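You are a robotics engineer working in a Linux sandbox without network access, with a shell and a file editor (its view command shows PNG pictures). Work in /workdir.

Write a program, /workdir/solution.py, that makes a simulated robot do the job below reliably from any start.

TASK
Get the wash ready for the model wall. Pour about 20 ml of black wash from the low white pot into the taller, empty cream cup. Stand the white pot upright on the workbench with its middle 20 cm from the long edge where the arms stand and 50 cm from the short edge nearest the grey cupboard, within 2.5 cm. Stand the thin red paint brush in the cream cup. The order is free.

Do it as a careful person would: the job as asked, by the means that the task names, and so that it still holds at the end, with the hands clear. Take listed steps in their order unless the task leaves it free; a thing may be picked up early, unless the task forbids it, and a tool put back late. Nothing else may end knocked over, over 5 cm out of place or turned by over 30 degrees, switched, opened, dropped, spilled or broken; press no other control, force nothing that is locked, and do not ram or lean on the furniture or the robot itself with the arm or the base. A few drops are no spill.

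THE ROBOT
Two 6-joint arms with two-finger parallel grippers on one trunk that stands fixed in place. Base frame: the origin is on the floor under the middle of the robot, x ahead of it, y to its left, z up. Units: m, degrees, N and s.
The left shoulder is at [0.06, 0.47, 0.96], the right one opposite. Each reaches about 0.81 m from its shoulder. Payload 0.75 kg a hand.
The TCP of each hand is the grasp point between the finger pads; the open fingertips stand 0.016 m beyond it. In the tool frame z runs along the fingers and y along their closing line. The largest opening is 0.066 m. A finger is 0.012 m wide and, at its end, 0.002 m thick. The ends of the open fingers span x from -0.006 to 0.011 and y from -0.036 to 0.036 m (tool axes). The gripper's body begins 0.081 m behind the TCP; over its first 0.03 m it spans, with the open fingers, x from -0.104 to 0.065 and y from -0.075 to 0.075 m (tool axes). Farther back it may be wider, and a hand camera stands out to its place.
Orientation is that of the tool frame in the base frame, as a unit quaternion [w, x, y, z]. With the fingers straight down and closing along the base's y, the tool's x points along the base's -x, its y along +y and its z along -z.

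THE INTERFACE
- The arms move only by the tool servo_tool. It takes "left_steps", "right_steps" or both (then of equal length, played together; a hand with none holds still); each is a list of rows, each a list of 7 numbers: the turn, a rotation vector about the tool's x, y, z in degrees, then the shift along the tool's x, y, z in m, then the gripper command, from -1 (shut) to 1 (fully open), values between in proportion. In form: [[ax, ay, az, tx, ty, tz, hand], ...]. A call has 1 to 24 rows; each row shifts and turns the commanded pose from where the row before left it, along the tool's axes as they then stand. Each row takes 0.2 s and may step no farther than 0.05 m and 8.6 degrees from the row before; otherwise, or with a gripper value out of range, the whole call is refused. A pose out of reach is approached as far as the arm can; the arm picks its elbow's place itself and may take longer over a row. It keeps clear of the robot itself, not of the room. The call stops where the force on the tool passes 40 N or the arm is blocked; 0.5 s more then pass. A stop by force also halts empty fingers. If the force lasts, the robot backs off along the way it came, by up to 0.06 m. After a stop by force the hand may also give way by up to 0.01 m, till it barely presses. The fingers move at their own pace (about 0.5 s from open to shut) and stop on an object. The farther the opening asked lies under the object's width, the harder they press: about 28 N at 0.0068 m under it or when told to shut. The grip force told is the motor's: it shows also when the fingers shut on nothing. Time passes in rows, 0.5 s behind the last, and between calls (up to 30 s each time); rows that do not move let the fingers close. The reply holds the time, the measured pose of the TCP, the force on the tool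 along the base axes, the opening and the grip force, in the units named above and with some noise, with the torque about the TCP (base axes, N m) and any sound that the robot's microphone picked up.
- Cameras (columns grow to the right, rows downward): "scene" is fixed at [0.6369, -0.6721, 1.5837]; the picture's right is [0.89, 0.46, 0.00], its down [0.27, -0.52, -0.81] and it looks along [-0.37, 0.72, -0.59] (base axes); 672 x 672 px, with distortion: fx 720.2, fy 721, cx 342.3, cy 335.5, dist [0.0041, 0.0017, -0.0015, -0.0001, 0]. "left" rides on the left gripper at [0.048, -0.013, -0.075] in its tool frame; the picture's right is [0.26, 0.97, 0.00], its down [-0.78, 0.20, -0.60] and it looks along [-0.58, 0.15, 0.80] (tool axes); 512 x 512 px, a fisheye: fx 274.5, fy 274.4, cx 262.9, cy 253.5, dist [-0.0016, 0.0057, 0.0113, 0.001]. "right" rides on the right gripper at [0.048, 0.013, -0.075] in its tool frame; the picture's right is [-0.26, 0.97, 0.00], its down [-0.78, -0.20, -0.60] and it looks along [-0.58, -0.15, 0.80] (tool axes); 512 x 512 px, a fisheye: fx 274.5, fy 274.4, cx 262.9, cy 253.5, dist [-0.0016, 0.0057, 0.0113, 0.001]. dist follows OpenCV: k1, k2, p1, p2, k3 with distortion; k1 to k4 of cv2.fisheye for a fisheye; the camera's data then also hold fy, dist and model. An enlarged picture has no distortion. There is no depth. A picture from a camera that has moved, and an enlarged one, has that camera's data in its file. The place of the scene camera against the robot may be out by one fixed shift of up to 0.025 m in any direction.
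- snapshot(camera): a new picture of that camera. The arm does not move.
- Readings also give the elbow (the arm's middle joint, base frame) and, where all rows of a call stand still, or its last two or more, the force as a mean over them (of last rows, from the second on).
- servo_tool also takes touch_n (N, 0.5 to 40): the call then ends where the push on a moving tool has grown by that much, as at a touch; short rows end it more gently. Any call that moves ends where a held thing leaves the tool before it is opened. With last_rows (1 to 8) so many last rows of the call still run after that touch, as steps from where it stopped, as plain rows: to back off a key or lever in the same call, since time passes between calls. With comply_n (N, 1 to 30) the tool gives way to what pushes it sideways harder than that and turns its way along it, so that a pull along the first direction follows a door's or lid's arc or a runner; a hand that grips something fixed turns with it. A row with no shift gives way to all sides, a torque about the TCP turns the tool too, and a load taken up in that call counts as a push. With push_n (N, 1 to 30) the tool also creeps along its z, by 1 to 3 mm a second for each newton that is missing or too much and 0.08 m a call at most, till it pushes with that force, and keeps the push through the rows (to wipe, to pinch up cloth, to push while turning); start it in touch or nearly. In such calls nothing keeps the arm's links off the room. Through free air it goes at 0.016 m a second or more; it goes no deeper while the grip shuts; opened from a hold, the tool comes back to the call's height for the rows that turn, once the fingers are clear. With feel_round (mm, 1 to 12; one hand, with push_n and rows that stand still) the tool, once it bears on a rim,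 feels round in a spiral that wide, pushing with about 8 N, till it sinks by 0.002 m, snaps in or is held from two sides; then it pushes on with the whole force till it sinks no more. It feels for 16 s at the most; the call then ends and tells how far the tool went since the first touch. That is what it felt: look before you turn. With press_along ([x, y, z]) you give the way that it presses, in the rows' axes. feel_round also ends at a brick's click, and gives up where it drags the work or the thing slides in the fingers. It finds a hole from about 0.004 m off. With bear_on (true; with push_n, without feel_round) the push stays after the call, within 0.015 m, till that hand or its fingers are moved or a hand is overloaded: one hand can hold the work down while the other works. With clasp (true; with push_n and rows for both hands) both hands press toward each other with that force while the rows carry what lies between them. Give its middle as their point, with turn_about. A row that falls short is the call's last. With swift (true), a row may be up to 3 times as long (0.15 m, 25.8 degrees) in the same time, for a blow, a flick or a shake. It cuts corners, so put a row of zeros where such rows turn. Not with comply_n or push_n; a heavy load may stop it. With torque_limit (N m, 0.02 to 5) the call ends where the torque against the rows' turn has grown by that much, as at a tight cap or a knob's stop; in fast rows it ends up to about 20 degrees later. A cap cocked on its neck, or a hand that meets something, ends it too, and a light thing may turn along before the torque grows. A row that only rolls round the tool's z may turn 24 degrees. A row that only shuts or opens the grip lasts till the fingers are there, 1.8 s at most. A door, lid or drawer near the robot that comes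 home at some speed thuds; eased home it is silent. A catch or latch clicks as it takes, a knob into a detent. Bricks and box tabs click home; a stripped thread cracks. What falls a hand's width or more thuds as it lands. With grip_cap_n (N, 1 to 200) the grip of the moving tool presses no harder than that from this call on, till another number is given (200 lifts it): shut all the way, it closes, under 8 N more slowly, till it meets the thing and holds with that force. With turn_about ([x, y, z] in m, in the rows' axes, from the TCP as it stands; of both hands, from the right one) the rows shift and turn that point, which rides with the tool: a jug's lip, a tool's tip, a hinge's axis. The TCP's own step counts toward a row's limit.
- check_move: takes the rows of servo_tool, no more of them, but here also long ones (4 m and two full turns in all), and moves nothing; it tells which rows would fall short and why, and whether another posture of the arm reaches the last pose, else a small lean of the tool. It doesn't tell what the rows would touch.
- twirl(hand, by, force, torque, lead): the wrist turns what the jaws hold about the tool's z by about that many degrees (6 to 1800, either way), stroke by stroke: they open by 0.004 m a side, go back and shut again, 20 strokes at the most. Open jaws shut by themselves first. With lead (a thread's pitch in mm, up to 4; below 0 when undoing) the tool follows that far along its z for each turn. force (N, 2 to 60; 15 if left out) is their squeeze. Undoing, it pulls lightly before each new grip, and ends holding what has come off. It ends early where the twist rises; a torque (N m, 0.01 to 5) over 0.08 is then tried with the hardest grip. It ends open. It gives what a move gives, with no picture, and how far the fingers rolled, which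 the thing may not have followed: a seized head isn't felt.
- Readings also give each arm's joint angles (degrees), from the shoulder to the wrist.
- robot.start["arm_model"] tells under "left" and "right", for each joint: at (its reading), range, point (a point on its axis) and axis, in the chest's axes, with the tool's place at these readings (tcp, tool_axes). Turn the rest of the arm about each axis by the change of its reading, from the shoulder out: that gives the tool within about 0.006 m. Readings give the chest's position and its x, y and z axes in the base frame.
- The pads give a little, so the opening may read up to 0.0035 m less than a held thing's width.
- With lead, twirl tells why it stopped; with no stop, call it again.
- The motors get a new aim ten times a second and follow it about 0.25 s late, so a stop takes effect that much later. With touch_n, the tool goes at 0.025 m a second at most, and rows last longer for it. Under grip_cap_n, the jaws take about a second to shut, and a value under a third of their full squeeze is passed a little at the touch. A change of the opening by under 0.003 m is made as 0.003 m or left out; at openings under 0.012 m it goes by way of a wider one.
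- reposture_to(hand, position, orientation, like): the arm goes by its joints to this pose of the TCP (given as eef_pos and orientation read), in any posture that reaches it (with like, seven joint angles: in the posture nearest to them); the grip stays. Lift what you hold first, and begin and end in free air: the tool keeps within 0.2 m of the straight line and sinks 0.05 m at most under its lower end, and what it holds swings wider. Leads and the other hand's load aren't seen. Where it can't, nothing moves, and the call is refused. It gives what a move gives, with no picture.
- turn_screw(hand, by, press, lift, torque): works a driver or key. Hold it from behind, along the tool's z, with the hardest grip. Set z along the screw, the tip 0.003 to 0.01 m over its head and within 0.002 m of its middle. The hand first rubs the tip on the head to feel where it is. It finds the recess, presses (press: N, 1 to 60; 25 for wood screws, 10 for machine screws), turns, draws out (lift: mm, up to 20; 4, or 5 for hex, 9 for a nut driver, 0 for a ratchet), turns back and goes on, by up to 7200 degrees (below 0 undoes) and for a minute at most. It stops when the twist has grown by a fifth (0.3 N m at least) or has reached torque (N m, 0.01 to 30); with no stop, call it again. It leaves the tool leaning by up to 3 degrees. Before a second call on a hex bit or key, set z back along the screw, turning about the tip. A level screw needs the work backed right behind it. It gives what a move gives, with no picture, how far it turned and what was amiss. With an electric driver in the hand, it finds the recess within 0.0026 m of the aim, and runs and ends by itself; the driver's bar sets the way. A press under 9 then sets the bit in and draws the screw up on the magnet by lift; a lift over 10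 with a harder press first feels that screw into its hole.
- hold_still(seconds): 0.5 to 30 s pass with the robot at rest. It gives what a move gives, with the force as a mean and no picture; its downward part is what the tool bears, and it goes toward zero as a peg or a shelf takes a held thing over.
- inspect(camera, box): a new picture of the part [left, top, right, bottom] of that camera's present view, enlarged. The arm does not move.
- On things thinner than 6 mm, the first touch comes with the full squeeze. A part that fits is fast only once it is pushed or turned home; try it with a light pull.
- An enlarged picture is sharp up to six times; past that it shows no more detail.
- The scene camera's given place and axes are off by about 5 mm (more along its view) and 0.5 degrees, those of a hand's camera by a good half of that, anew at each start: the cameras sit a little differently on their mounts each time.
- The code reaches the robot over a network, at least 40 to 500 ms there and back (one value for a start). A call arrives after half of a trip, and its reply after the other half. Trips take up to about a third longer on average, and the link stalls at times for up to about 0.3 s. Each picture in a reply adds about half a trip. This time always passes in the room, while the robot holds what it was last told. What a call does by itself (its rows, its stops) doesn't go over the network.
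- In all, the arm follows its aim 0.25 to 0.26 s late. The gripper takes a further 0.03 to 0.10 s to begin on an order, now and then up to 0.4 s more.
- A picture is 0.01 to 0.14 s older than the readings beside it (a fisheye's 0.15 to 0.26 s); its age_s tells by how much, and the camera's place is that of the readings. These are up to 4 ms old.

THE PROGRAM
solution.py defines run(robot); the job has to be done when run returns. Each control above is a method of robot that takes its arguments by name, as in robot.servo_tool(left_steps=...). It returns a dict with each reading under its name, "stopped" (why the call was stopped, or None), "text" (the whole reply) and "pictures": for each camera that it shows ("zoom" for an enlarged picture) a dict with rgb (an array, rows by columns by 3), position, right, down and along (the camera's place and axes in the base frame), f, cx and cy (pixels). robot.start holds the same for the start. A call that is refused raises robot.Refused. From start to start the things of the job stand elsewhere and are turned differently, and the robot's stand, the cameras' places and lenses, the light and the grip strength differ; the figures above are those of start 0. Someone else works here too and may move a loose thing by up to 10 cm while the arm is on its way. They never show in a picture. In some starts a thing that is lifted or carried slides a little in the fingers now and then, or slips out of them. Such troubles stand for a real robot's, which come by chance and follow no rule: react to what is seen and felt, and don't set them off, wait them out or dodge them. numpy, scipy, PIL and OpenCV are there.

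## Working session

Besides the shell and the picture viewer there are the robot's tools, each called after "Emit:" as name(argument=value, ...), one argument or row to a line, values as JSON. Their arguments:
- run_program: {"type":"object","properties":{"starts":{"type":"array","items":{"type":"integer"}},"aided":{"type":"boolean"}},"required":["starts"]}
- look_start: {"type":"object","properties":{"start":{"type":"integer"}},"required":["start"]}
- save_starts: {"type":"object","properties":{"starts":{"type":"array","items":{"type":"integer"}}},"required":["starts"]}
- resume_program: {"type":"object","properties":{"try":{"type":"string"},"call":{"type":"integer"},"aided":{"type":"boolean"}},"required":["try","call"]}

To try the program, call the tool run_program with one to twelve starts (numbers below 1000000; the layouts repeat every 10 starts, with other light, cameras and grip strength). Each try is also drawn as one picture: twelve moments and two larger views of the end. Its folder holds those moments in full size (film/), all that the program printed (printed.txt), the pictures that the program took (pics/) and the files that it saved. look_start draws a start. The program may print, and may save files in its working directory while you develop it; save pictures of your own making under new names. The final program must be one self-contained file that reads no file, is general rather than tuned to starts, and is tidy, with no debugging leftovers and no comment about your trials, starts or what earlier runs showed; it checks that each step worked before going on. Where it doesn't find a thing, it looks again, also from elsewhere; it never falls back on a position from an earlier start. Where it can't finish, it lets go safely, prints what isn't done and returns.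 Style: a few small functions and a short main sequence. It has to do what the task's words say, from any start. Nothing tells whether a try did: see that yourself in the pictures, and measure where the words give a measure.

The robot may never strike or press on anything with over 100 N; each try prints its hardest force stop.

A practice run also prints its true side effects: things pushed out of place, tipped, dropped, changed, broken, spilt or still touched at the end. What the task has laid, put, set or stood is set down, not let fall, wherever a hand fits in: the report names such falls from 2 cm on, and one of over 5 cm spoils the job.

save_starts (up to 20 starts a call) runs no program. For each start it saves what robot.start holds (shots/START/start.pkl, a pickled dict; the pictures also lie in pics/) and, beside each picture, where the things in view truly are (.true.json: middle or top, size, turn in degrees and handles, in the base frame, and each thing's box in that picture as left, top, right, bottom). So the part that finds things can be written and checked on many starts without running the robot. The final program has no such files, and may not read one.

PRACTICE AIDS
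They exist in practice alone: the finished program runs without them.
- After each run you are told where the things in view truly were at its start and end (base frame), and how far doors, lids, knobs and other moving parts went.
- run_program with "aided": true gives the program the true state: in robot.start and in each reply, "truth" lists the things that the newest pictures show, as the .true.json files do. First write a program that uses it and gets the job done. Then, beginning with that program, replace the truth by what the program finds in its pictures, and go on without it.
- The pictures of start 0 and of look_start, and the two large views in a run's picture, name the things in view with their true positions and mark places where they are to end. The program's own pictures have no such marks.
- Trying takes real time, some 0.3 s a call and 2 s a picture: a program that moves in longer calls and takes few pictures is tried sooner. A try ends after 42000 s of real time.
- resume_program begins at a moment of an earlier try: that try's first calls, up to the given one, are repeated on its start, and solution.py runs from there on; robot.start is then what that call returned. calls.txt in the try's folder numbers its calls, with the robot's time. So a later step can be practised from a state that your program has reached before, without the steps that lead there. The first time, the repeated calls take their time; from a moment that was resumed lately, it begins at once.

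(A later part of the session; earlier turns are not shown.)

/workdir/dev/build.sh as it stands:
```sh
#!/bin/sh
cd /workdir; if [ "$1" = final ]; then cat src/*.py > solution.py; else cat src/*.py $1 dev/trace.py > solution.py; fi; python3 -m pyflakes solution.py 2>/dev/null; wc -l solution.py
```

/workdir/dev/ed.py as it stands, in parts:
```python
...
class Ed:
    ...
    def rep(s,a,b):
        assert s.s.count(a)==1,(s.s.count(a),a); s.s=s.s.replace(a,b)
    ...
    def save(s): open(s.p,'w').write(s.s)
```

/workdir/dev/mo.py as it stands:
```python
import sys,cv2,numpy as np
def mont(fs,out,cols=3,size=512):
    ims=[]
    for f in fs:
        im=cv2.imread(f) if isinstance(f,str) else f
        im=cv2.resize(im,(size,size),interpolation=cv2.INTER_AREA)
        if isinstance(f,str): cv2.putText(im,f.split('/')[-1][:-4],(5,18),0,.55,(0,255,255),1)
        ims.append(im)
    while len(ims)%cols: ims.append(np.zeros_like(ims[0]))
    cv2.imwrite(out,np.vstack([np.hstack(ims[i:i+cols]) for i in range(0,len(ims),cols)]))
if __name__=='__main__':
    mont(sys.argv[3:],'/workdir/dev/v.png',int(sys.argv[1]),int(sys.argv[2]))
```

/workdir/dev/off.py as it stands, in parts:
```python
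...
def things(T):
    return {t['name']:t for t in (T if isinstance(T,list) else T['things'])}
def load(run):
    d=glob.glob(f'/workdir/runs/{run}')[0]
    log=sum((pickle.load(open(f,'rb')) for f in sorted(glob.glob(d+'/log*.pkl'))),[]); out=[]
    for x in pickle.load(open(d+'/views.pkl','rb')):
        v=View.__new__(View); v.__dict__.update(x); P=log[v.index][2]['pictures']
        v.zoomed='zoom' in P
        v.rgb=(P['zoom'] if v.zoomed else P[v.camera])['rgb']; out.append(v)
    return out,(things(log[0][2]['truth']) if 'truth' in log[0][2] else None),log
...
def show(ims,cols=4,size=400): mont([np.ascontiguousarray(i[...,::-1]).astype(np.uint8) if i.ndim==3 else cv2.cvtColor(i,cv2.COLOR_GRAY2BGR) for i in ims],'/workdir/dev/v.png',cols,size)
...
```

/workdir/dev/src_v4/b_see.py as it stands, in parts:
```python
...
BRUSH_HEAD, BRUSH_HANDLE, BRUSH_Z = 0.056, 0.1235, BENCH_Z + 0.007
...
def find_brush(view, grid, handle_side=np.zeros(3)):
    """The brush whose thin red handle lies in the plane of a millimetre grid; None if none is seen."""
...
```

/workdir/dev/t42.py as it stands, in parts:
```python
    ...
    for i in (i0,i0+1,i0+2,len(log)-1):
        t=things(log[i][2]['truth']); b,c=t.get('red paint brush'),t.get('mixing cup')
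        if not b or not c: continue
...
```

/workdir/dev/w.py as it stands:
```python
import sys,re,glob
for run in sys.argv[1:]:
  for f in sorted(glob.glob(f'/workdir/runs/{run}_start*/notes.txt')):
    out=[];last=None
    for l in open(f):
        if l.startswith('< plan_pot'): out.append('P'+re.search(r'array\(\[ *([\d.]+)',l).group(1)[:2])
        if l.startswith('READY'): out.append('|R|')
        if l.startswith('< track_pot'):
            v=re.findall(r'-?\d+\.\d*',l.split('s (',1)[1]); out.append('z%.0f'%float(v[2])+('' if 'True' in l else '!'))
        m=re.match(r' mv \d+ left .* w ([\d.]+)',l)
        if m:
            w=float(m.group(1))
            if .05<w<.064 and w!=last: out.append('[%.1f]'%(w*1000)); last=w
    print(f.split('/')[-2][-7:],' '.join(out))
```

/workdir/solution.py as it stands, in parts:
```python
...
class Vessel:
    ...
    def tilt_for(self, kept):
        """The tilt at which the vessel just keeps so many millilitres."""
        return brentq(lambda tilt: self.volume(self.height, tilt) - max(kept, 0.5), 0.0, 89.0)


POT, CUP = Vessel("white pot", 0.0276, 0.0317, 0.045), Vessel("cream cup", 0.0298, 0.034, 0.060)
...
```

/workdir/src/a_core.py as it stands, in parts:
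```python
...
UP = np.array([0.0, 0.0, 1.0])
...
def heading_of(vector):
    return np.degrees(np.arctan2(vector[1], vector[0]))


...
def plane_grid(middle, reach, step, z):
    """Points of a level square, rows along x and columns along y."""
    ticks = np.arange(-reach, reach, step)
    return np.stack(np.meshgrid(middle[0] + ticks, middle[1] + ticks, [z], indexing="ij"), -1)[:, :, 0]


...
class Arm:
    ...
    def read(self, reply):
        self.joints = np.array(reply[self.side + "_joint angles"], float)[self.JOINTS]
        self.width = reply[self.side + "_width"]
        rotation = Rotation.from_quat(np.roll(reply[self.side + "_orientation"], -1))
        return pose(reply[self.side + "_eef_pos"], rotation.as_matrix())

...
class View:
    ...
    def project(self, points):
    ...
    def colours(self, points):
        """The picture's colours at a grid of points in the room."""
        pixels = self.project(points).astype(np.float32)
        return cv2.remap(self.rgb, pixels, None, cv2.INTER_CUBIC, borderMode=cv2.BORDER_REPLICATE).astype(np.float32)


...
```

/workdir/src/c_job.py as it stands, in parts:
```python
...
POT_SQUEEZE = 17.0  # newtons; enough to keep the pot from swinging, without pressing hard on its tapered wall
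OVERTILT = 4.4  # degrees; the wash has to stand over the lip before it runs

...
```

```bash
cd /workdir; grep -n "STOP\|TROUBLE\|EXTRA" runs/030_start*/notes.txt | cut -c1-220 | grep -v touch; echo; grep -n -B8 -A10 "STOP.*left the tool" runs/030_start96/notes.txt | cut -c1-200; echo == 95; tac runs/030_start95/notes.txt | sed '/< track_brush/q' | tac | head -10 | cut -c1-210; python3 dev/w.py 030
```

```text
runs/030_start85/notes.txt:133:STOP 97 stopped in row 3 (left hand): the force on the tool changed by as much as was asked; the commanded pose now lies on the row's line, as far along as the tool got
runs/030_start85/notes.txt:136:STOP 100 stopped in row 3 (left hand): the force on the tool changed by as much as was asked; the commanded pose now lies on the row's line, as far along as the tool got
runs/030_start85/notes.txt:189:STOP 146 stopped in row 9 (right hand): the force on the tool changed by as much as was asked; the commanded pose now lies on the row's line, as far along as the tool got
runs/030_start90/notes.txt:135:STOP 97 stopped in row 9 (left hand): the force on the tool changed by as much as was asked; the commanded pose now lies on the row's line, as far along as the tool got
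runs/030_start90/notes.txt:213:STOP 166 stopped in row 8 (right hand): the force on the tool changed by as much as was asked; the commanded pose now lies on the row's line, as far along as the tool got
runs/030_start91/notes.txt:135:STOP 91 stopped in row 10 (left hand): the force on the tool changed by as much as was asked; the commanded pose now lies on the row's line, as far along as the tool got
runs/030_start91/notes.txt:185:STOP 134 stopped in row 9 (right hand): the force on the tool changed by as much as was asked; the commanded pose now lies on the row's line, as far along as the tool got
runs/030_start92/notes.txt:135:STOP 96 stopped in row 11 (left hand): the force on the tool changed by as much as was asked; the commanded pose now lies on the row's line, as far along as the tool got
runs/030_start92/notes.txt:185:STOP 141 stopped in row 11 (right hand): the force on the tool changed by as much as was asked; the commanded pose now lies on the row's line, as far along as the tool got
runs/030_start93/notes.txt:141:STOP 101 stopped in row 9 (left hand): the force on the tool changed by as much as was asked; the commanded pose now lies on the row's line, as far along as the tool got
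runs/030_start93/notes.txt:194:STOP 149 stopped in row 7 (right hand): the force on the tool changed by as much as was asked; the commanded pose now lies on the row's line, as far along as the tool got
runs/030_start94/notes.txt:134:STOP 97 stopped in row 11 (left hand): the force on the tool changed by as much as was asked; the commanded pose now lies on the row's line, as far along as the tool got
runs/030_start94/notes.txt:185:STOP 141 stopped in row 7 (right hand): the force on the tool changed by as much as was asked; the commanded pose now lies on the row's line, as far along as the tool got
runs/030_start95/notes.txt:151:STOP 96 stopped in row 10 (left hand): the force on the tool changed by as much as was asked; the commanded pose now lies on the row's line, as far along as the tool got
runs/030_start95/notes.txt:202:STOP 140 stopped in row 9 (right hand): the force on the tool changed by as much as was asked; the commanded pose now lies on the row's line, as far along as the tool got
runs/030_start96/notes.txt:138:STOP 97 stopped in row 12 (left hand): the force on the tool changed by as much as was asked; the commanded pose now lies on the row's line, as far along as the tool got
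runs/030_start96/notes.txt:188:STOP 140 stopped in row 7 (right hand): the force on the tool changed by as much as was asked; the commanded pose now lies on the row's line, as far along as the tool got
runs/030_start96/notes.txt:191:STOP 144 stopped in row 6 (right hand): the held thing left the tool; the commanded pose is now the measured one
runs/030_start96/notes.txt:225:STOP 176 stopped in row 8 (right hand): the force on the tool changed by as much as was asked; the commanded pose now lies on the row's line, as far along as the tool got
runs/030_start97/notes.txt:142:STOP 103 stopped in row 11 (left hand): the force on the tool changed by as much as was asked; the commanded pose now lies on the row's line, as far along as the tool got
runs/030_start97/notes.txt:192:STOP 146 stopped in row 10 (right hand): the force on the tool changed by as much as was asked; the commanded pose now lies on the row's line, as far along as the tool got
runs/030_start98/notes.txt:133:STOP 96 stopped in row 12 (left hand): the force on the tool changed by as much as was asked; the commanded pose now lies on the row's line, as far along as the tool got
runs/030_start98/notes.txt:181:STOP 139 stopped in row 9 (right hand): the force on the tool changed by as much as was asked; the commanded pose now lies on the row's line, as far along as the tool got
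runs/030_start99/notes.txt:137:STOP 98 stopped in row 11 (left hand): the force on the tool changed by as much as was asked; the commanded pose now lies on the row's line, as far along as the tool got
runs/030_start99/notes.txt:186:STOP 140 stopped in row 9 (right hand): the force on the tool changed by as much as was asked; the commanded pose now lies on the row's line, as far along as the tool got

183- mv 135 right 284.1 [ 0.355 -0.202  0.898] err [ 0.4 -1.  -0.2] [-0.1  0.  -0.2] q [ 40.  14. 103.   4.  62. 126.] dq [-0.1  0.   0.  -0.   0.   0.1] w 0.044
184-> find_brush
185-< find_brush 0.0s Brush(tip=array([ 0.3525, -0.089 ,  0.867 ]), along=array([ 0.0224, -0.9997,  0.    ]), handle=np.float64(0.11899498956899081))
186- mv 138 right 287.5 [ 0.355 -0.202  0.893] err [ 0.4 -1.1 -0.1] [ 0.1 -0.1  0. ] q [ 40.  14. 104.   4.  61. 126.] dq [-0.1 -0.1  0.2 -0.  -0.2 -0.2] w 0.024
187- mv 139 right 288.8 [ 0.355 -0.202  0.888] err [ 0.1 -0.1 -0.1] [ 0.1 -0.1  0.1] q [ 40.  14. 104.   4.  60. 126.] dq [-0.  -0.1  0.1  0.  -0.1 -0.1] w 0.024
188-STOP 140 stopped in row 7 (right hand): the force on the tool changed by as much as was asked; the commanded pose now lies on the row's line, as far along as the tool got
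189- mv 141 right 291.9 [ 0.355 -0.202  0.878] err [-0.6 -0.  27.3] [0.  0.3 0.1] q [ 40.  16. 105.   4.  58. 126.] dq [-0.1 -2.8 -1.8  0.2  4.8 -0.3] w 0.024
190- mv 143 right 295.1 [ 0.353 -0.2    0.896] err [-1.7  0.9 -1.8] [-0.1  0.   0. ] q [ 40.  14. 104.   4.  62. 126.] dq [ 0.3  0.1  0.3 -0.  -0.3  0.3] w 0.0062
191:STOP 144 stopped in row 6 (right hand): the held thing left the tool; the commanded pose is now the measured one
192- mv 145 right 298.5 [ 0.353 -0.2    0.97 ] err [  -0.1   -0.1 -109.6] [-0.   0.1 -0.1] q [ 40.   9.  96.   4.  75. 126.] dq [  0.    1.7  18.9   0.1 -20.4   0.1] w 0.0
193- mv 146 left 299.4 [0.279 0.399 1.142] err [-0.6 -0.3  1.6] [ 0.3 -0.7  0.4] q [-24. -37. 120.  50.  92. -86.] dq [ 0.  -0.6  0.1 -0.  -0.4  0.1] w 0.066
194- mv 148 right 302.5 [ 0.353 -0.201  1.019] err [-0.6 -0.5 -0.9] [-0.1  0.3 -0.1] q [ 40.   7.  88.   4.  84. 126.] dq [-0.   0.1  0.1  0.1  0.1  0. ] w 0.0
195- mv 150 right 310.1 [ 0.275 -0.398  1.143] err [-4.9  1.5  2.5] [-0.5 -0.8 -0.1] q [-27. -38. 122.  54.  93. -90.] dq [-0.2 -1.4  0.2 -0.1  0.2  0.1] w 0.0
196- mv 152 left 315.4 [0.372 0.252 1.123] err [-1.6  2.5  1.3] [ 0.8 -0.8  0.4] q [ 25. -13.  97.  21.  69. -45.] dq [ 0.4 -0.7  0.3 -1.4 -0.2  0.7] w 0.066
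197- mv 154 left 319.4 [0.331 0.197 1.122] err [-0.1 -2.1  0.6] [ 0.1 -0.5  0.1] q [ 56. -12.  97. -23.  69.  42.] dq [ 0.5  0.2 -0.1 -0.8 -0.   0.7] w 0.066
198- mv 156 left 324.9 [0.275 0.398 1.147] err [-5.2 -1.8  6.6] [ 1.5 -2.7  0.7] q [-24. -39. 120.  50.  91. -86.] dq [ 0.1 -2.6  0.1 -0.4 -0.9  0.1] w 0.066
199-   fit cream cup 153 [0.4065 0.1789 0.8589] 0.98
200-   fit cream cup 153 [0.4065 0.1789 0.8589] 0.98
201-> brush_stands
== 95
< track_brush 0.2s (array([0.3575, 0.0914, 0.86  ]), array([-0.0084,  0.    , -0.0001,  0.    ,  0.6582, -0.    ]))
 mv 160 right 341.4 [0.325 0.057 0.985] err [-1.   0.1 -3.8] [-0.1  0.5  0.1] q [  70.   21.  103. -121.   24.  130.] dq [ 0.   0.2  0.2 -0.4 -0.2  0.7] w 0.0059
 mv 161 right 342.3 [0.326 0.057 0.987] err [-0.4 -0.3 -1.4] [-0.2  0.2  0. ] q [  70.   20.  103. -120.   24.  129.] dq [ 0.   0.   0.1  0.2 -0.1 -0.2] w 0.0059
 mv 162 right 344.8 [0.315 0.07  0.974] err [-0.   0.7  0. ] [ 0.1  0.1 -0. ] q [  75.   25.   98. -108.   35.  111.] dq [ 0.   0.1 -0.2  0.1 -0.   0. ] w 0.0059
 mv 163 right 346.8 [0.307 0.078 0.962] err [-0.1 -0.  -1.2] [ 0.   0.1 -0. ] q [  78.   30.   94. -103.   43.  101.] dq [ 0.   0.1  0.  -0.1 -0.   0.2] w 0.0059
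 mv 164 right 348.9 [0.298 0.088 0.952] err [-0.3  0.5 -0.7] [0.1 0.  0.1] q [  81.   35.   89. -100.   51.   93.] dq [ 0.   0.1 -0.1 -0.1 -0.   0.3] w 0.0059
 mv 167 right 357.1 [0.251 0.061 1.064] err [-0.7 -0.  -0.7] [-0.2  0.2 -0.1] q [ 87.  20.  91. -87.  55.  75.] dq [ 0.1  0.1 -0.2  0.4  0.2 -0.3] w 0.05
 mv 169 right 364.2 [ 0.274 -0.399  1.143] err [-6.   0.4  2.9] [-1.4 -1.  -0. ] q [-24. -38. 120.  50.  93. -86.] dq [-0.  -1.6 -0.1 -0.9  0.3  0.1] w 0.05
 mv 170 left 366.2 [0.333 0.173 1.125] err [ 1.4 -0.5  2.2] [-0.4 -0.5  0.1] q [ 38.  -9.  93.  20.  69. -44.] dq [-0.1 -0.1 -0.2  0.  -0.3 -0.1] w 0.0659
 mv 172 left 370.1 [0.279 0.134 1.119] err [-1.6  0.3 -3.5] [ 1.2  0.3 -0.4] q [ 68.  -8.  94. -24.  70.  41.] dq [ 0.3  0.4  0.  -0.1  0.7 -0.5] w 0.0659
start85 P20 z34 [58.9] z34 z33 z34 z34 |R| [58.6] z34 z34 z33 [58.3]
start90 P10 z35 [59.7] z35 z36 [58.5] z30 z30 |R| [58.0] z30 z30 z30 [57.5]
start91 P20 z33 [59.4] z33 z33 z34 z33 |R| [59.0] z33 z33 z33
start92 P20 z36 [58.7] z35 z35 z34 z35 |R| z35 z35 z36
start93 P40 z37 [58.8] z39 z38 z38 z39 |R| z38 z38 z38
start94 P30 z34 [59.2] z34 z34 z34 z34 |R| z34 z34 z35 [58.6] [58.3]
start95 P20 z34 [58.5] z34 z34 z35 [57.7] z32 |R| z33 z33 z32
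start96 P30 z35 [59.6] z36 z36 z36 z36 |R| [59.4] z35 z36 z36 [59.2]
start97 P30 z35 [58.4] z36 z35 [57.8] z31 z30 |R| [57.4] z31 z30 z31
start98 P20 z32 [58.8] z32 z33 z33 z33 |R| [57.8] [57.6] [57.1] z29 [56.4] z26 z27
start99 P30 z33 [58.1] z33 z33 z33 z33 |R| [58.0] z34 z33 z34
```

View /workdir/runs/030_start96/film.png

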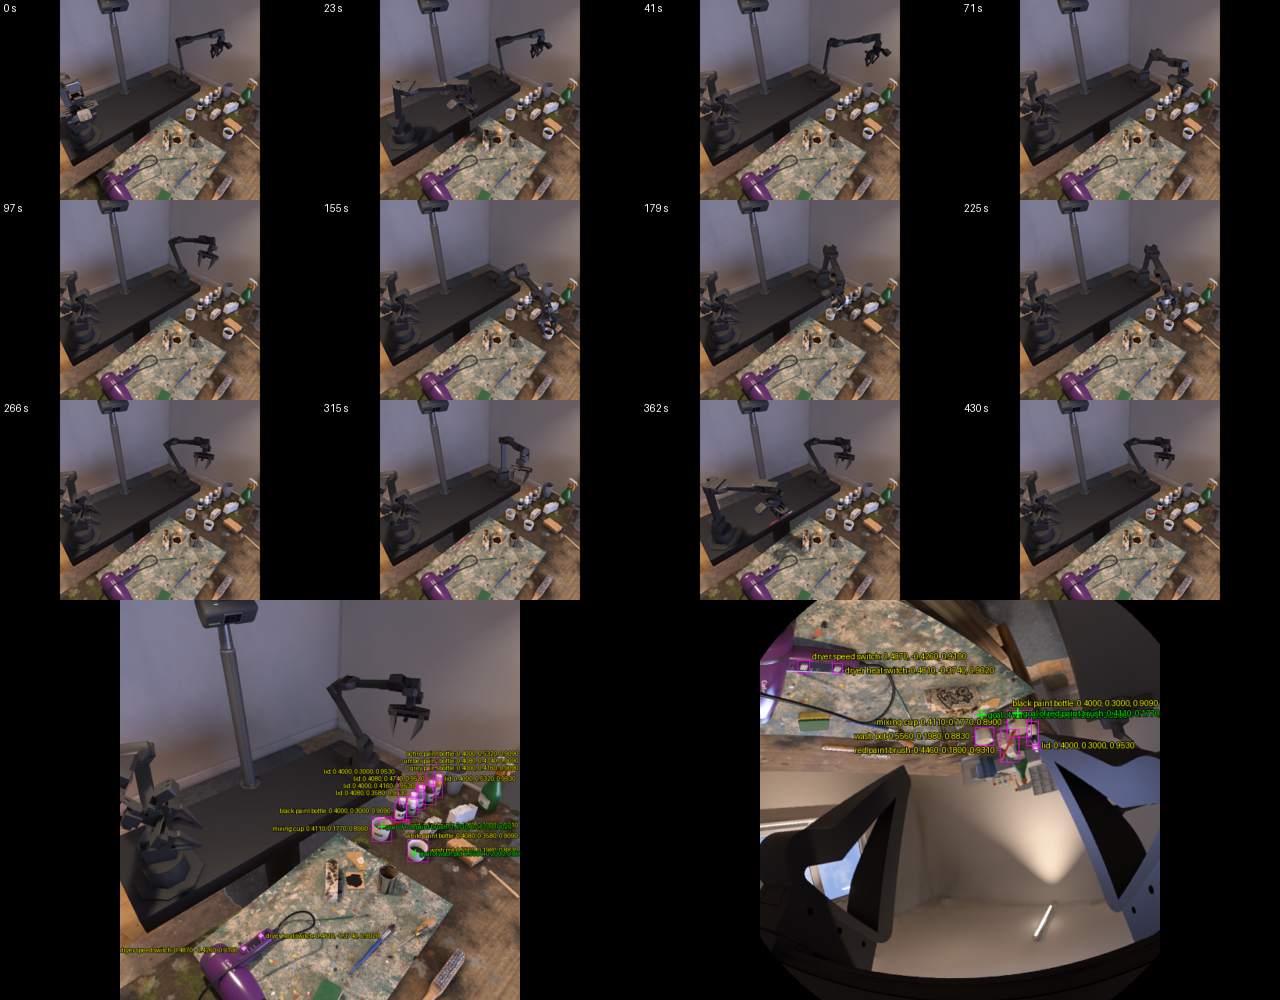

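```bash
cd /workdir && sed -n '75,300p' runs/030_start95/notes.txt | grep -v "^>" | grep -n "cream cup\|track_brush\|choose\|mv 1[45]\|cup_stays\|find_brush" | cut -c1-200
```

```text
35:   fit cream cup 75 [0.3479 0.0997 0.8546] 0.79
36:< cup_stays 0.1s True
73:   fit cream cup 102 [0.3491 0.0983 0.8591] 0.99
74:   fit cream cup 102 [0.3491 0.0983 0.8591] 0.99
75:   fit cream cup 103 [0.3499 0.0979 0.8581] 0.98
76:< inspect 0.3s ('cream cup', np.float64(17.42331599478893), array([0.3491, 0.0983, 0.8591]), None)
96:   fit cream cup 121 [0.3498 0.0988 0.8597] 0.86
97:   fit cream cup 121 [0.3497 0.0988 0.8598] 0.87
99:< find_brush 0.2s Brush(tip=array([ 0.3056, -0.1401,  0.867 ]), along=array([ 0.0367, -0.9993, -0.    ]), handle=np.float64(0.11992069495579723))
103:< find_brush 0.0s Brush(tip=array([ 0.3052, -0.1414,  0.867 ]), along=array([ 0.0176, -0.9998, -0.    ]), handle=np.float64(0.11803379383444931))
105:< find_brush 0.0s Brush(tip=array([ 0.3055, -0.1415,  0.867 ]), along=array([ 0.0153, -0.9999, -0.    ]), handle=np.float64(0.11750608680338083))
107:< find_brush 0.0s Brush(tip=array([ 0.3057, -0.1412,  0.867 ]), along=array([ 0.0167, -0.9999, -0.    ]), handle=np.float64(0.11700241130062412))
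112: mv 141 right 303.2 [ 0.308 -0.251  0.876] err [-0.2  1.3 24.7] [-0.1  0.1 -0. ] q [ 41.   5. 120.   0.  54. 129.] dq [ 0.2 -2.9 -2.  -0.   5.   0.2] w 0.0241
113: mv 143 right 306.3 [ 0.309 -0.254  0.896] err [ 1.2 -1.  -2. ] [-1.  0. -0.] q [ 41.   3. 118.  -0.  58. 129.] dq [ 0.2  0.7 -0.4 -0.9  0.4  0.6] w 0.0063
114: mv 144 right 309.6 [ 0.309 -0.256  1.079] err [-0.2 -1.5 -0.5] [-0.5 -0.2 -0. ] q [ 41.  -6.  92.  -1.  94. 129.] dq [ 0.1 -0.1  0.2 -0.5  0.1  0.1] w 0.0059
115: mv 145 left 314.1 [0.333 0.121 1.029] err [1.  0.5 2.8] [ 0.3 -0.4  0.2] q [ 53.  -3. 106.  -3.  44.  -0.] dq [ 0.2 -0.1 -0.4 -1.   0.5  0.7] w 0.0659
116:   fit cream cup 146 [0.3493 0.0985 0.8589] 0.97
117:   fit cream cup 146 [0.3493 0.0985 0.8588] 0.97
118:   fit cream cup 147 [0.3501 0.0981 0.8579] 0.98
119:< inspect 0.3s ('cream cup', np.float64(17.444369036621996), array([0.3493, 0.0985, 0.8589]), None)
120: mv 148 left 316.6 [0.3   0.159 1.123] err [-1.6  0.4  1.7] [ 0.6 -0.7 -0.1] q [ 54. -14.  99.  -3.  62.  -0.] dq [ 0.7 -0.2 -0.2 -1.3  0.4  0.7] w 0.0659
121:< choose 1.6s (np.float64(0.02260722999543848), (np.float64(53.048408722766524), 8, -30))
122: mv 151 right 326.4 [0.348 0.103 1.086] err [ -1.7   4.  -10.3] [-0.8  0.1  0.3] q [  68.   21.   87. -122.   16.  123.] dq [ 0.3  1.1 -0.1 -0.4  0.2  0.2] w 0.0059
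123: mv 152 left 327.3 [0.3   0.158 1.124] err [-1.7 -1.5  2.6] [-0.1 -0.5 -0. ] q [ 54. -14.  99.  -3.  61.  -0.] dq [ 0.6 -0.2 -0.2 -0.7 -0.1  0.7] w 0.0659
124:< find_brush 0.0s Brush(tip=array([0.3929, 0.162 , 0.9868]), along=array([-0.3092, -0.4035,  0.8611]), handle=np.float64(0.12684231707376092))
125:   fit cream cup 153 [0.3499 0.0989 0.8602] 0.93
126:   fit cream cup 153 [0.3499 0.0989 0.8602] 0.93
127:< track_brush 0.4s (array([0.3531, 0.0965, 0.8603]), array([-0.0037,  0.    ,  0.0081,  0.    ,  0.6854, -0.    ]))
128:< choose 3.7s (np.float64(0.013999999999999999), (np.float64(47.664917733142225), -20, -30))
129: mv 154 right 335.1 [0.322 0.064 1.043] err [-1.1  0.7 -5.4] [ 0.   0.6 -0.3] q [ 71.  16.  96. -92.  21. 100.] dq [ 0.2  0.4  0.2 -0.4  0.2  1.2] w 0.0059
130: mv 155 right 336.0 [0.322 0.065 1.044] err [-1.3  1.8 -4.4] [-0.3  0.2  0.4] q [ 71.  16.  96. -92.  21.  99.] dq [ 0.1  0.4 -0.  -0.2 -0.3  0.2] w 0.0059
131: mv 156 right 336.9 [0.323 0.064 1.044] err [ 0.2  1.  -4. ] [-0.5 -0.2  0.2] q [ 71.  16.  96. -92.  21.  99.] dq [-0.   0.4 -0.  -0.4 -0.1  0. ] w 0.0059
132: mv 157 right 337.7 [0.325 0.062 1.047] err [ 1.6 -1.1 -1.5] [-0.3 -0.1 -0.5] q [ 71.  16.  96. -92.  22.  98.] dq [-0.   0.1 -0.   0.4  0.5 -0.4] w 0.0059
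133: mv 158 left 338.6 [0.301 0.16  1.121] err [-1.1  0.5 -2.2] [ 0.6  0.2 -0.2] q [ 53. -14.  99.  -2.  62.  -1.] dq [ 0.1  0.1  0.1 -0.1  0.4 -0.1] w 0.0659
134:< find_brush 0.0s Brush(tip=array([0.3603, 0.1002, 0.9347]), along=array([-0.2162, -0.2271,  0.9496]), handle=np.float64(0.1324122857986508))
135:   fit cream cup 159 [0.3494 0.099  0.86  ] 0.92
136:   fit cream cup 159 [0.3494 0.099  0.86  ] 0.92
137:< track_brush 0.2s (array([0.3575, 0.0914, 0.86  ]), array([-0.0084,  0.    , -0.0001,  0.    ,  0.6582, -0.    ]))
148:   fit cream cup 171 [0.352  0.0968 0.8598] 0.66
149:   fit cream cup 171 [0.352  0.0968 0.8599] 0.67
```

```bash
cd /workdir && python3 - <<'E'
import re,glob,numpy as np
for d in sorted(glob.glob('runs/0[23]*_start*')):
    try: N=open(d+'/notes.txt').read()
    except: continue
    out=[]
    for m in re.finditer(r'> track_brush\n(.*?)< track_brush [^\n]*array\(\[(.*?)\]\)\)',N,re.S):
        h=re.findall(r'handle=np.float64\(([\d.]+)',m[1])
        if h: out.append((round(1000*float(h[-1]),1),round(np.degrees(float(m[2].split(',')[-2])))))
    if out: print(d[5:],out,end=' | ')
E
cat > dev/t49.py <<'E'
exec(open('/workdir/dev/off.py').read())
V,T,log=load('030_start95'); ims=[]
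for i,tip,al,h in ((153,[0.3929, 0.162 , 0.9868],[-0.3092, -0.4035,  0.8611],.1268),(159,[0.3603, 0.1002, 0.9347],[-0.2162, -0.2271,  0.9496],.1324)):
    v=next(v for v in V if v.index==i); P=v.project(np.array(tip)+np.outer([0,.056,.056+h],al)); m=P[1]*.6+P[2]*.4; hh=130; k=700/2/hh
    im=cv2.warpAffine(v.rgb,np.array([[k,0,(hh-m[0])*k],[0,k,(hh-m[1])*k]]),(700,700),flags=cv2.INTER_CUBIC)
    for p in (P-m+hh)*k: cv2.circle(im,tuple(p.astype(int).tolist()),3,(0,255,0),-1)
    ims.append(im)
show(ims,2,700)
E
OMP_NUM_THREADS=1 python3 dev/t49.py
```

```text
023_start50 [(116.4, -1), (114.0, -1)] | 023_start51 [(128.0, -1), (129.0, -1)] | 023_start52 [(118.0, 0), (120.0, -1)] | 023_start53 [(120.1, -1), (122.0, -1)] | 023_start54 [(123.1, 10), (125.2, 9)] | 023_start55 [(131.0, -1), (130.2, -1)] | 023_start56 [(136.0, -1), (135.1, -1)] | 023_start57 [(119.4, -2), (118.1, -2)] | 023_start58 [(118.5, 1), (118.4, 1)] | 023_start59 [(140.1, -1), (137.4, -1)] | 024_start60 [(110.8, -2), (109.8, -2)] | 024_start61 [(131.0, -1), (130.1, -1)] | 024_start62 [(118.7, 19), (122.3, 18)] | 024_start63 [(118.3, -1), (120.0, -1)] | 024_start64 [(123.8, -1), (124.1, -1)] | 024_start65 [(125.0, 0), (128.0, 0)] | 024_start67 [(120.0, -1)] | 024_start68 [(120.0, 0), (121.5, 0)] | 024_start69 [(133.6, -2), (132.8, -2)] | 025_start70 [(111.1, -2), (109.7, -2)] | 025_start71 [(131.1, 26), (128.4, 25)] | 025_start72 [(117.0, 0), (119.4, 0)] | 025_start73 [(127.0, -1), (124.1, -1)] | 025_start74 [(120.0, -1), (122.0, -1)] | 025_start75 [(129.0, 0), (128.0, 0)] | 025_start76 [(139.1, -1), (140.7, -1)] | 025_start77 [(119.5, 32), (122.0, 32)] | 025_start78 [(116.2, 0), (117.0, -1)] | 025_start79 [(136.0, -1), (134.1, -1)] | 028_start80 [(111.1, -1), (109.8, -1)] | 028_start81 [(129.0, -1), (130.0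, -1)] | 028_start82 [(118.0, 0), (119.4, 0)] | 028_start83 [(126.0, -1), (126.2, -1)] | 028_start84 [(121.4, -1), (123.0, -1)] | 028_start86 [(140.0, 0), (140.0, 0)] | 028_start87 [(119.0, -1), (119.3, -1)] | 028_start88 [(115.0, 0), (116.3, 0)] | 028_start89 [(140.1, -2), (135.1, -2)] | 030_start85 [(126.0, 0), (127.7, 0)] | 030_start90 [(118.0, -1), (115.7, -1)] | 030_start91 [(130.7, -1), (131.1, -1)] | 030_start92 [(118.4, 0), (119.2, 0)] | 030_start93 [(118.1, -1), (121.1, -2)] | 030_start94 [(125.0, -1), (125.8, -1)] | 030_start95 [(126.8, 39), (132.4, 38)] | 030_start96 [(139.0, -1), (141.0, -1)] | 030_start97 [(118.0, -2), (118.0, -2)] | 030_start98 [(116.4, 0), (117.1, -1)] | 030_start99 [(138.1, -2), (138.0, -2)] | 
```

View /workdir/dev/v.png

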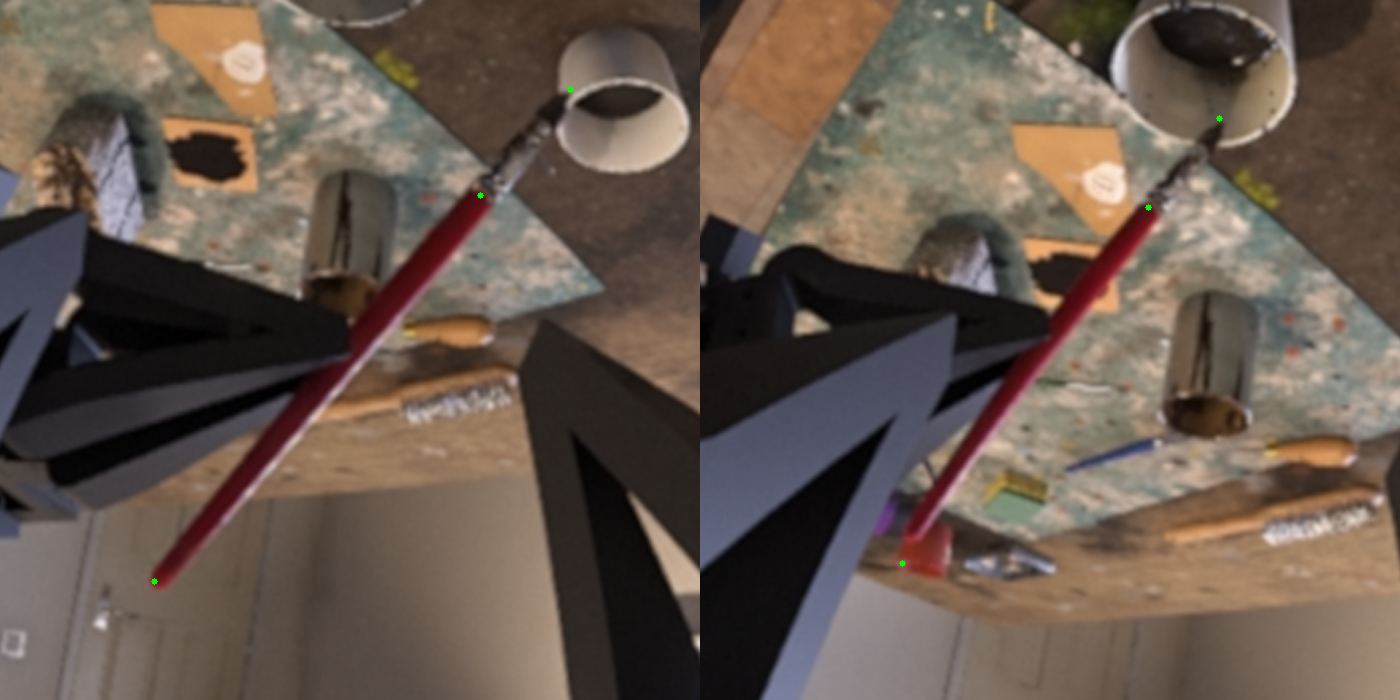

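```bash
cd /workdir && cat dev/t42.py; ls runs/025_start77 runs/029_start87; cat runs/029_start87/printed.txt | head -20; cat > dev/t50.py <<'E'
exec(open('/workdir/dev/off.py').read())
for d in sorted(glob.glob('/workdir/runs/0[012]*_start*')):
    L=sorted(glob.glob(d+'/log*.pkl'))
    if not L: continue
    try: log=sum((pickle.load(open(f,'rb')) for f in L[-2:]),[])
    except Exception as e: continue
    for n,k,r in log[::-1]:
        if 'truth' in r:
            T=things(r['truth'])
            if 'red paint brush' in T and 'mixing cup' in T:
                b,c=T['red paint brush'],T['mixing cup']
                if 0.92<b['middle'][2]<.94:
                    o=np.subtract(b['middle'],c['middle']); tk=[k for k in b if 'turn' in k][0]
                    print(d[-11:],o.round(4),round(np.hypot(*o[:2]),4),b[tk],c[tk],round((b[tk]-c[tk])%360,1),b.get('size'))
                break
E
OMP_NUM_THREADS=1 timeout 550 python3 dev/t50.py
```

```text
exec(open('/workdir/dev/off.py').read())
for s in range(70,80):
    V,T,log=load(f'025_start{s}')
    i0=max(i for i,(n,k,r) in enumerate(log) if .002<r.get('right_width',0)<.011)
    out=[]
    for i in (i0,i0+1,i0+2,len(log)-1):
        t=things(log[i][2]['truth']); b,c=t.get('red paint brush'),t.get('mixing cup')
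        if not b or not c: continue
        m=(np.array(b['centre'])-c['centre'])*1000; z=b['foot_top_z']; th=np.arccos(min(1,(z[1]-z[0]-.002)/.18))
        tip=m[:2]+90*np.sin(th)*toward(b['yaw'])[:2]
        out.append(f"z{z[0]*1000-860:.0f},{z[1]*1000-860:.0f} r{np.linalg.norm(tip):.0f}")
    print(s,' | '.join(out),'yaw',b['yaw'],'tilt',b['tilt'],'az %.0f'%((heading_of(tip)-c['yaw'])%360),'mod %.0f'%((heading_of(tip)-c['yaw'])%(360/14)),'skew %.0f'%((heading_of(tip)-b['yaw']+180)%360-180))
runs/025_start77:
calls.txt
clutter.npy
film.png
log00.pkl
log01.pkl
log02.pkl
log03.pkl
log04.pkl
notes.txt
printed.txt
solution.py
views.pkl

runs/029_start87:
calls.txt
film
film.png
pics
printed.txt
solution.py
[{'name': 'mixing cup', 'centre': [0.384, 0.125, 0.89], 'size': [0.068, 0.066, 0.06], 'yaw': 167.0, 'tilt': 0, 'foot_top_z': [0.86, 0.92]}, {'name': 'red paint brush', 'centre': [0.369, 0.156, 0.931], 'size': [0.18, 0.009, 0.009], 'yaw': -60.0, 'tilt': 85, 'foot_top_z': [0.861, 1.0]}]
[{'name': 'mixing cup', 'centre': [0.384, 0.125, 0.89], 'size': [0.068, 0.066, 0.06], 'yaw': 167.0, 'tilt': 0, 'foot_top_z': [0.86, 0.92]}, {'name': 'red paint brush', 'centre': [0.369, 0.156, 0.931], 'size': [0.18, 0.009, 0.009], 'yaw': -61.0, 'tilt': 85, 'foot_top_z': [0.861, 1.0]}]Traceback (most recent call last):
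  File "/workdir/dev/t50.py", line 7, in <module>
    for n,k,r in log[::-1]:
        ^^^^^
ValueError: not enough values to unpack (expected 3, got 2)
```

```bash
cd /workdir && cat > dev/t50.py <<'E'
exec(open('/workdir/dev/off.py').read())
for d in sorted(glob.glob('/workdir/runs/0[12]*_start*')):
    L=sorted(glob.glob(d+'/log*.pkl'))
    if not L: continue
    try: log=sum((pickle.load(open(f,'rb')) for f in L[-2:]),[])
    except Exception as e: continue
    seq=[]
    for x in log[-22:]:
        r=x[-1]
        if 'truth' in r:
            T=things(r['truth'])
            if 'red paint brush' in T and 'mixing cup' in T:
                b,c=T['red paint brush'],T['mixing cup']
                if 0.925<b['centre'][2]<.935 and (b['yaw'],b['tilt']) not in seq[-1:]: seq.append((b['yaw'],b['tilt'])); bb,cc=b,c
    if seq:
        b,c=bb,cc; o=np.subtract(b['centre'],c['centre'])
        print(d[-11:],(1000*o).round(),b['foot_top_z'],'az',round((heading_of(-o)-c['yaw'])%360),'mod',round((b['yaw']-c['yaw'])%(360/14)),seq)
E
OMP_NUM_THREADS=1 timeout 550 python3 dev/t50.py
```

```text
/010_start4 [ 30. -17.  41.] [0.861, 1.001] az 256 mod 21 [(146.0, 78)]
024_start62 [-20.  28.  40.] [0.86, 1.001] az 21 mod 23 [(-52.0, 114)]
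024_start64 [34.  8. 41.] [0.861, 1.001] az 299 mod 11 [(-172.0, 48)]
024_start65 [-14.  31.  41.] [0.86, 1.001] az 313 mod 12 [(-58.0, 53)]
024_start67 [14. 32. 41.] [0.861, 1.0] az 79 mod 24 [(-118.0, 48)]
025_start70 [ 33. -10.  41.] [0.861, 1.001] az 265 mod 10 [(166.0, 82), (165.0, 82)]
025_start71 [ 24. -25.  41.] [0.86, 1.002] az 80 mod 12 [(140.0, 66), (143.0, 67), (143.0, 68)]
025_start72 [-10.  33.  41.] [0.86, 1.002] az 3 mod 8 [(-67.0, 64), (-68.0, 64)]
025_start73 [-23.  25.  40.] [0.86, 1.001] az 126 mod 24 [(-50.0, 63), (-46.0, 66)]
025_start74 [-15.  31.  41.] [0.861, 1.001] az 42 mod 20 [(-61.0, 49), (-60.0, 49)]
025_start75 [-14.  31.  41.] [0.861, 1.001] az 313 mod 9 [(-60.0, 48), (-61.0, 48)]
025_start76 [34.  4. 41.] [0.86, 1.001] az 161 mod 6 [(-174.0, 64)]
025_start77 [-33.   9.  40.] [0.861, 1.0] az 179 mod 25 [(-22.0, 99), (-21.0, 99), (-16.0, 102), (-15.0, 102)]
025_start78 [ 33. -10.  41.] [0.861, 1.001] az 57 mod 7 [(164.0, 97), (164.0, 98)]
025_start79 [-15.  31.  41.] [0.86, 1.001] az 331 mod 2 [(-59.0, 65)]
```

```bash
cd /workdir && for d in 024_start6{2,4,5,7} 025_start7{0,1,2,3,4,5,6,7,8,9} 028_start87 030_start97; do echo -n "$d "; grep "< choose" runs/$d/notes.txt | tail -1 | sed 's/np.float64//g' | cut -c1-100; done
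cat > dev/t51.py <<'E'
exec(open('/workdir/dev/off.py').read())
ims=[]
V,T,log=load('030_start95')
def crop(v,p,hh):
    m=v.project(np.array(p)); k=500/2/hh
    return cv2.warpAffine(v.rgb,np.array([[k,0,(hh-m[0])*k],[0,k,(hh-m[1])*k]]),(500,500),flags=cv2.INTER_CUBIC)
R=[v for v in V if v.camera=='right' and not v.zoomed]
ims.append(crop(R[-1],[0.3057,-0.16,0.867],110))
V,T,log=load('030_start97')
import re
N=open('/workdir/runs/030_start97/notes.txt').read()
for m in re.finditer(r'find_brush [^\n]*tip=array\(\[(.*?)\][^\n]*\n   fit cream cup (\d+)',N):
    ims.append(crop(next(v for v in V if v.index==int(m[2])),np.array(m[1].split(','),float)+.015*UP,35))
show([(255*(i/255)**.7) for i in ims],3,500)
E
OMP_NUM_THREADS=1 python3 dev/t51.py
```

```text
024_start62 < choose 5.2s ((0.013682420605238325), ((44.548323349133035), 0, -30))
024_start64 < choose 2.9s ((0.019745459601066287), ((78.04661580293055), 8, 30))
024_start65 < choose 2.6s ((0.02032010399102245), ((52.87154616792684), 8, -30))
024_start67 < choose 2.5s ((0.025399170545254115), ((51.58042319942839), 8, -30))
025_start70 < choose 2.7s ((-0.0011126456675018097), ((76.47077443102131), 0, 30))
025_start71 < choose 2.6s ((0.0006122761606588822), ((76.75426965784753), -8, 30))
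025_start72 < choose 1.9s ((0.01472656131063945), ((44.705248930781075), 8, -30))
025_start73 < choose 1.2s ((0.02147035769088025), ((56.048990457315455), 8, -30))
025_start74 < choose 1.3s ((0.018941908876721612), ((48.34876474964502), 8, -30))
025_start75 < choose 1.1s ((0.022544581774458772), ((52.52716936755177), 8, -30))
025_start76 < choose 1.3s ((0.026), ((75.66939393292242), 8, 30))
025_start77 < choose 2.0s ((0.015), ((41.672295581795076), -16, -30))
025_start78 < choose 2.6s ((-0.005480714984790827), ((73.80565703840566), 0, 30))
025_start79 < choose 1.2s ((0.021724387008491438), ((49.52032935931555), 8, -30))
028_start87 < choose 1.3s ((0.024663729492370032), ((51.65651020129136), 8, -30))
030_start97 < choose 1.7s ((0.021099178860586317), ((51.81756612410689), 8, -30))
```

View /workdir/dev/v.png

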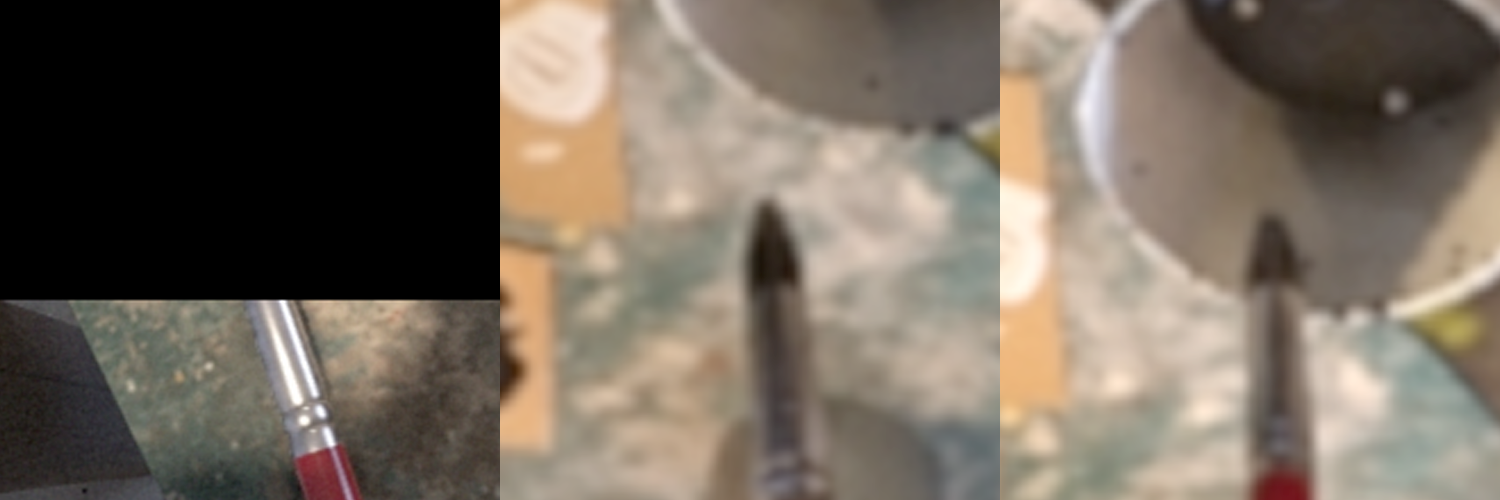

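```bash
cd /workdir && cat > dev/t52.py <<'E'
exec(open('/workdir/dev/off.py').read())
ims=[]
grid = plane_grid((0.4, -0.15), 0.25, 0.001, BRUSH_Z)
for run in ('030_start97','030_start99'):
    V,T,log=load(run)
    for v in (V[1],V[2],V[5]):
        b=find_brush(v,grid); g=plane_grid(b.tip+.025*b.along,.04,.0002,BRUSH_Z); ims.append(255*(v.colours(g)/255)**.7)
show(ims,6,260)
E
OMP_NUM_THREADS=1 python3 dev/t52.py
```

```text
(no output)
```

View /workdir/dev/v.png

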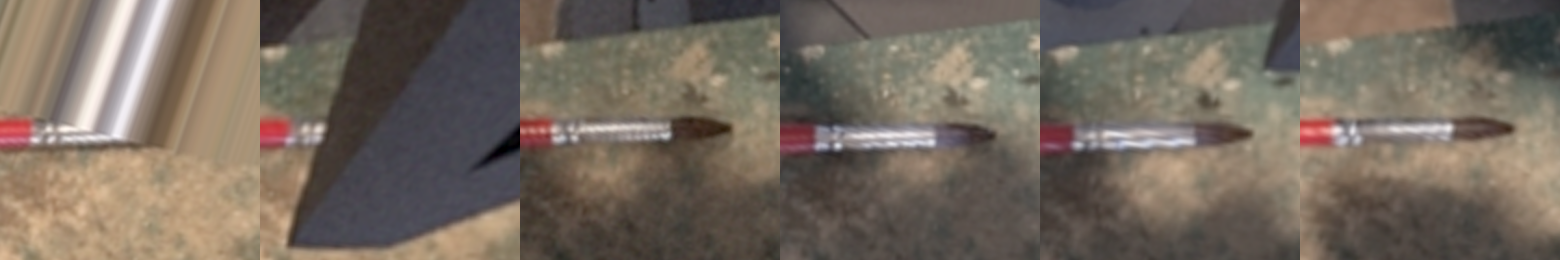

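```bash
cd /workdir && python3 - <<'E'
exec(open('/workdir/dev/off.py').read())
print([round(POT.tilt_for(k)-POT.tilt_for(k+1),2) for k in (16,21,26)])
exec(open('/workdir/dev/ed.py').read())
e=Ed('c_job.py'); e.rep("OVERTILT = 4.4","OVERTILT = 5.1"); e.save()
E
dev/build.sh final; grep -n "#" solution.py | grep -v "# ----" | cut -c1-190; grep -n -i "open(\|truth\|pickle\|imwrite\|np.save\|np.load\|trial\|start [0-9]" solution.py; awk 'length>125' solution.py | wc -l
```

```text
[0.96, 0.83, 0.73]
1052 solution.py
86:    # Degrees by which the command has to lead each joint when it runs down, and when it runs up.
88:    # Likely sizes of the reading errors: turn and shift by joint, shift of the arm, shift and turn of the camera.
181:        if reply["stopped"]:  # a stop leaves the commanded pose unknown, so it is set anew
193:                # With the elbow nearly straight, the joints' friction alone can read as a force that stops the arm.
237:            # The joints' friction feels like a touch as they start to run, so the first millimetres go unfelt.
316:        time.sleep(0.4)  # pictures are older than the readings, so the arm has to be at rest for a moment
443:CLEAR_EDGE = 4.0  # change of colour in 0.2 mm from which an edge counts in full
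486:        outlines = [self.shape, self.mouth] if any(doubt[3:]) else [self.shape]  # the mouth tells the tilt
538:        # Drops cling above the level and glints lie below it: the edge is the one with the darkest wall under it.
560:Brush = namedtuple("Brush", "tip along handle")  # the bristles' tip, the way from there up the handle, the handle's length
575:        for _ in range(3):  # take in the pieces that a finger or a highlight cuts off
586:        # The handle is thicker toward the bristles, and these are dark.
605:SEEN, SEEN_HELD = 0.7, 0.78  # shares of a vessel's outline that have to fit, standing and in the fingers
606:# Where the hands look over the bench from: x, y, z, heading and pitch.
634:        self.filled = None  # millilitres in the pot when it was first tipped
636:        self.pot_hold = None  # the tool's pose in the pot's frame, while the pot is held
638:        self.brush_pick = None  # the tool's pose when it picked the brush up
643:    lead = arm.lead  # the friction in the folded posture tells nothing about that over the bench
705:PotPlan = namedtuple("PotPlan", "pitch take set_down pour")  # the grip's pitch, and the hand's three headings
707:POT_SQUEEZE = 17.0  # newtons; enough to keep the pot from swinging, without pressing hard on its tapered wall
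708:OVERTILT = 5.1  # degrees; the wash has to stand over the lip before it runs
876:BRUSH_GRIP = pose([-0.011, 0.0, 0.112], leaning(0, 90))  # the tool's pose in the brush's frame: tip, and z to the handle
948:            farther = BRUSH_HANDLE / brush.handle - 1  # the handle's known length tells its distance
493:            def misses(trial):
494:                moved = nudged(frame, trial * doubt)
498:            step = least_squares(lambda trial: np.r_[np.arcsinh(3 * misses(trial)) / 3, trial], step).x
0
```

```bash
cd /workdir && sed -i 's/\btrial\b/move/g' src/b_see.py && dev/build.sh final && sed -n 484,501p solution.py && mkdir -p dev/src_v5 && cp src/*.py dev/src_v5/ && python3 -c "import solution" && md5sum solution.py
```

```text
1052 solution.py
    def fit(self, views, frame, doubt=(0.01, 0.01, 0.001, 0, 0, 0), reaches=(0.004, 0.003, 0.003)):
        """The frame, within `doubt` of the given one, whose outline fits the views, and the share that fits."""
        outlines = [self.shape, self.mouth] if any(doubt[3:]) else [self.shape]  # the mouth tells the tilt
        step = np.zeros(6)
        for reach in reaches:
            guess = nudged(frame, step * doubt)
            planes = [(view.position, shape, *edge_planes(view, placed(guess, shape), reach, shape is self.shape))
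                      for view, shape in product(views, outlines)]

            def misses(move):
                moved = nudged(frame, move * doubt)
                return np.concatenate([((placed(moved, shape) - eye) @ normals.T).max(0) / 0.001
                                       for eye, shape, normals, _ in planes])

            step = least_squares(lambda move: np.r_[np.arcsinh(3 * misses(move)) / 3, move], step).x
        clearness = np.concatenate([plane[-1] for plane in planes])
        return nudged(frame, step * doubt), clearness @ (np.abs(misses(step)) < 0.7) / (90 * len(planes))

bbaf048fb8edf016664409283aa7e004  solution.py
```

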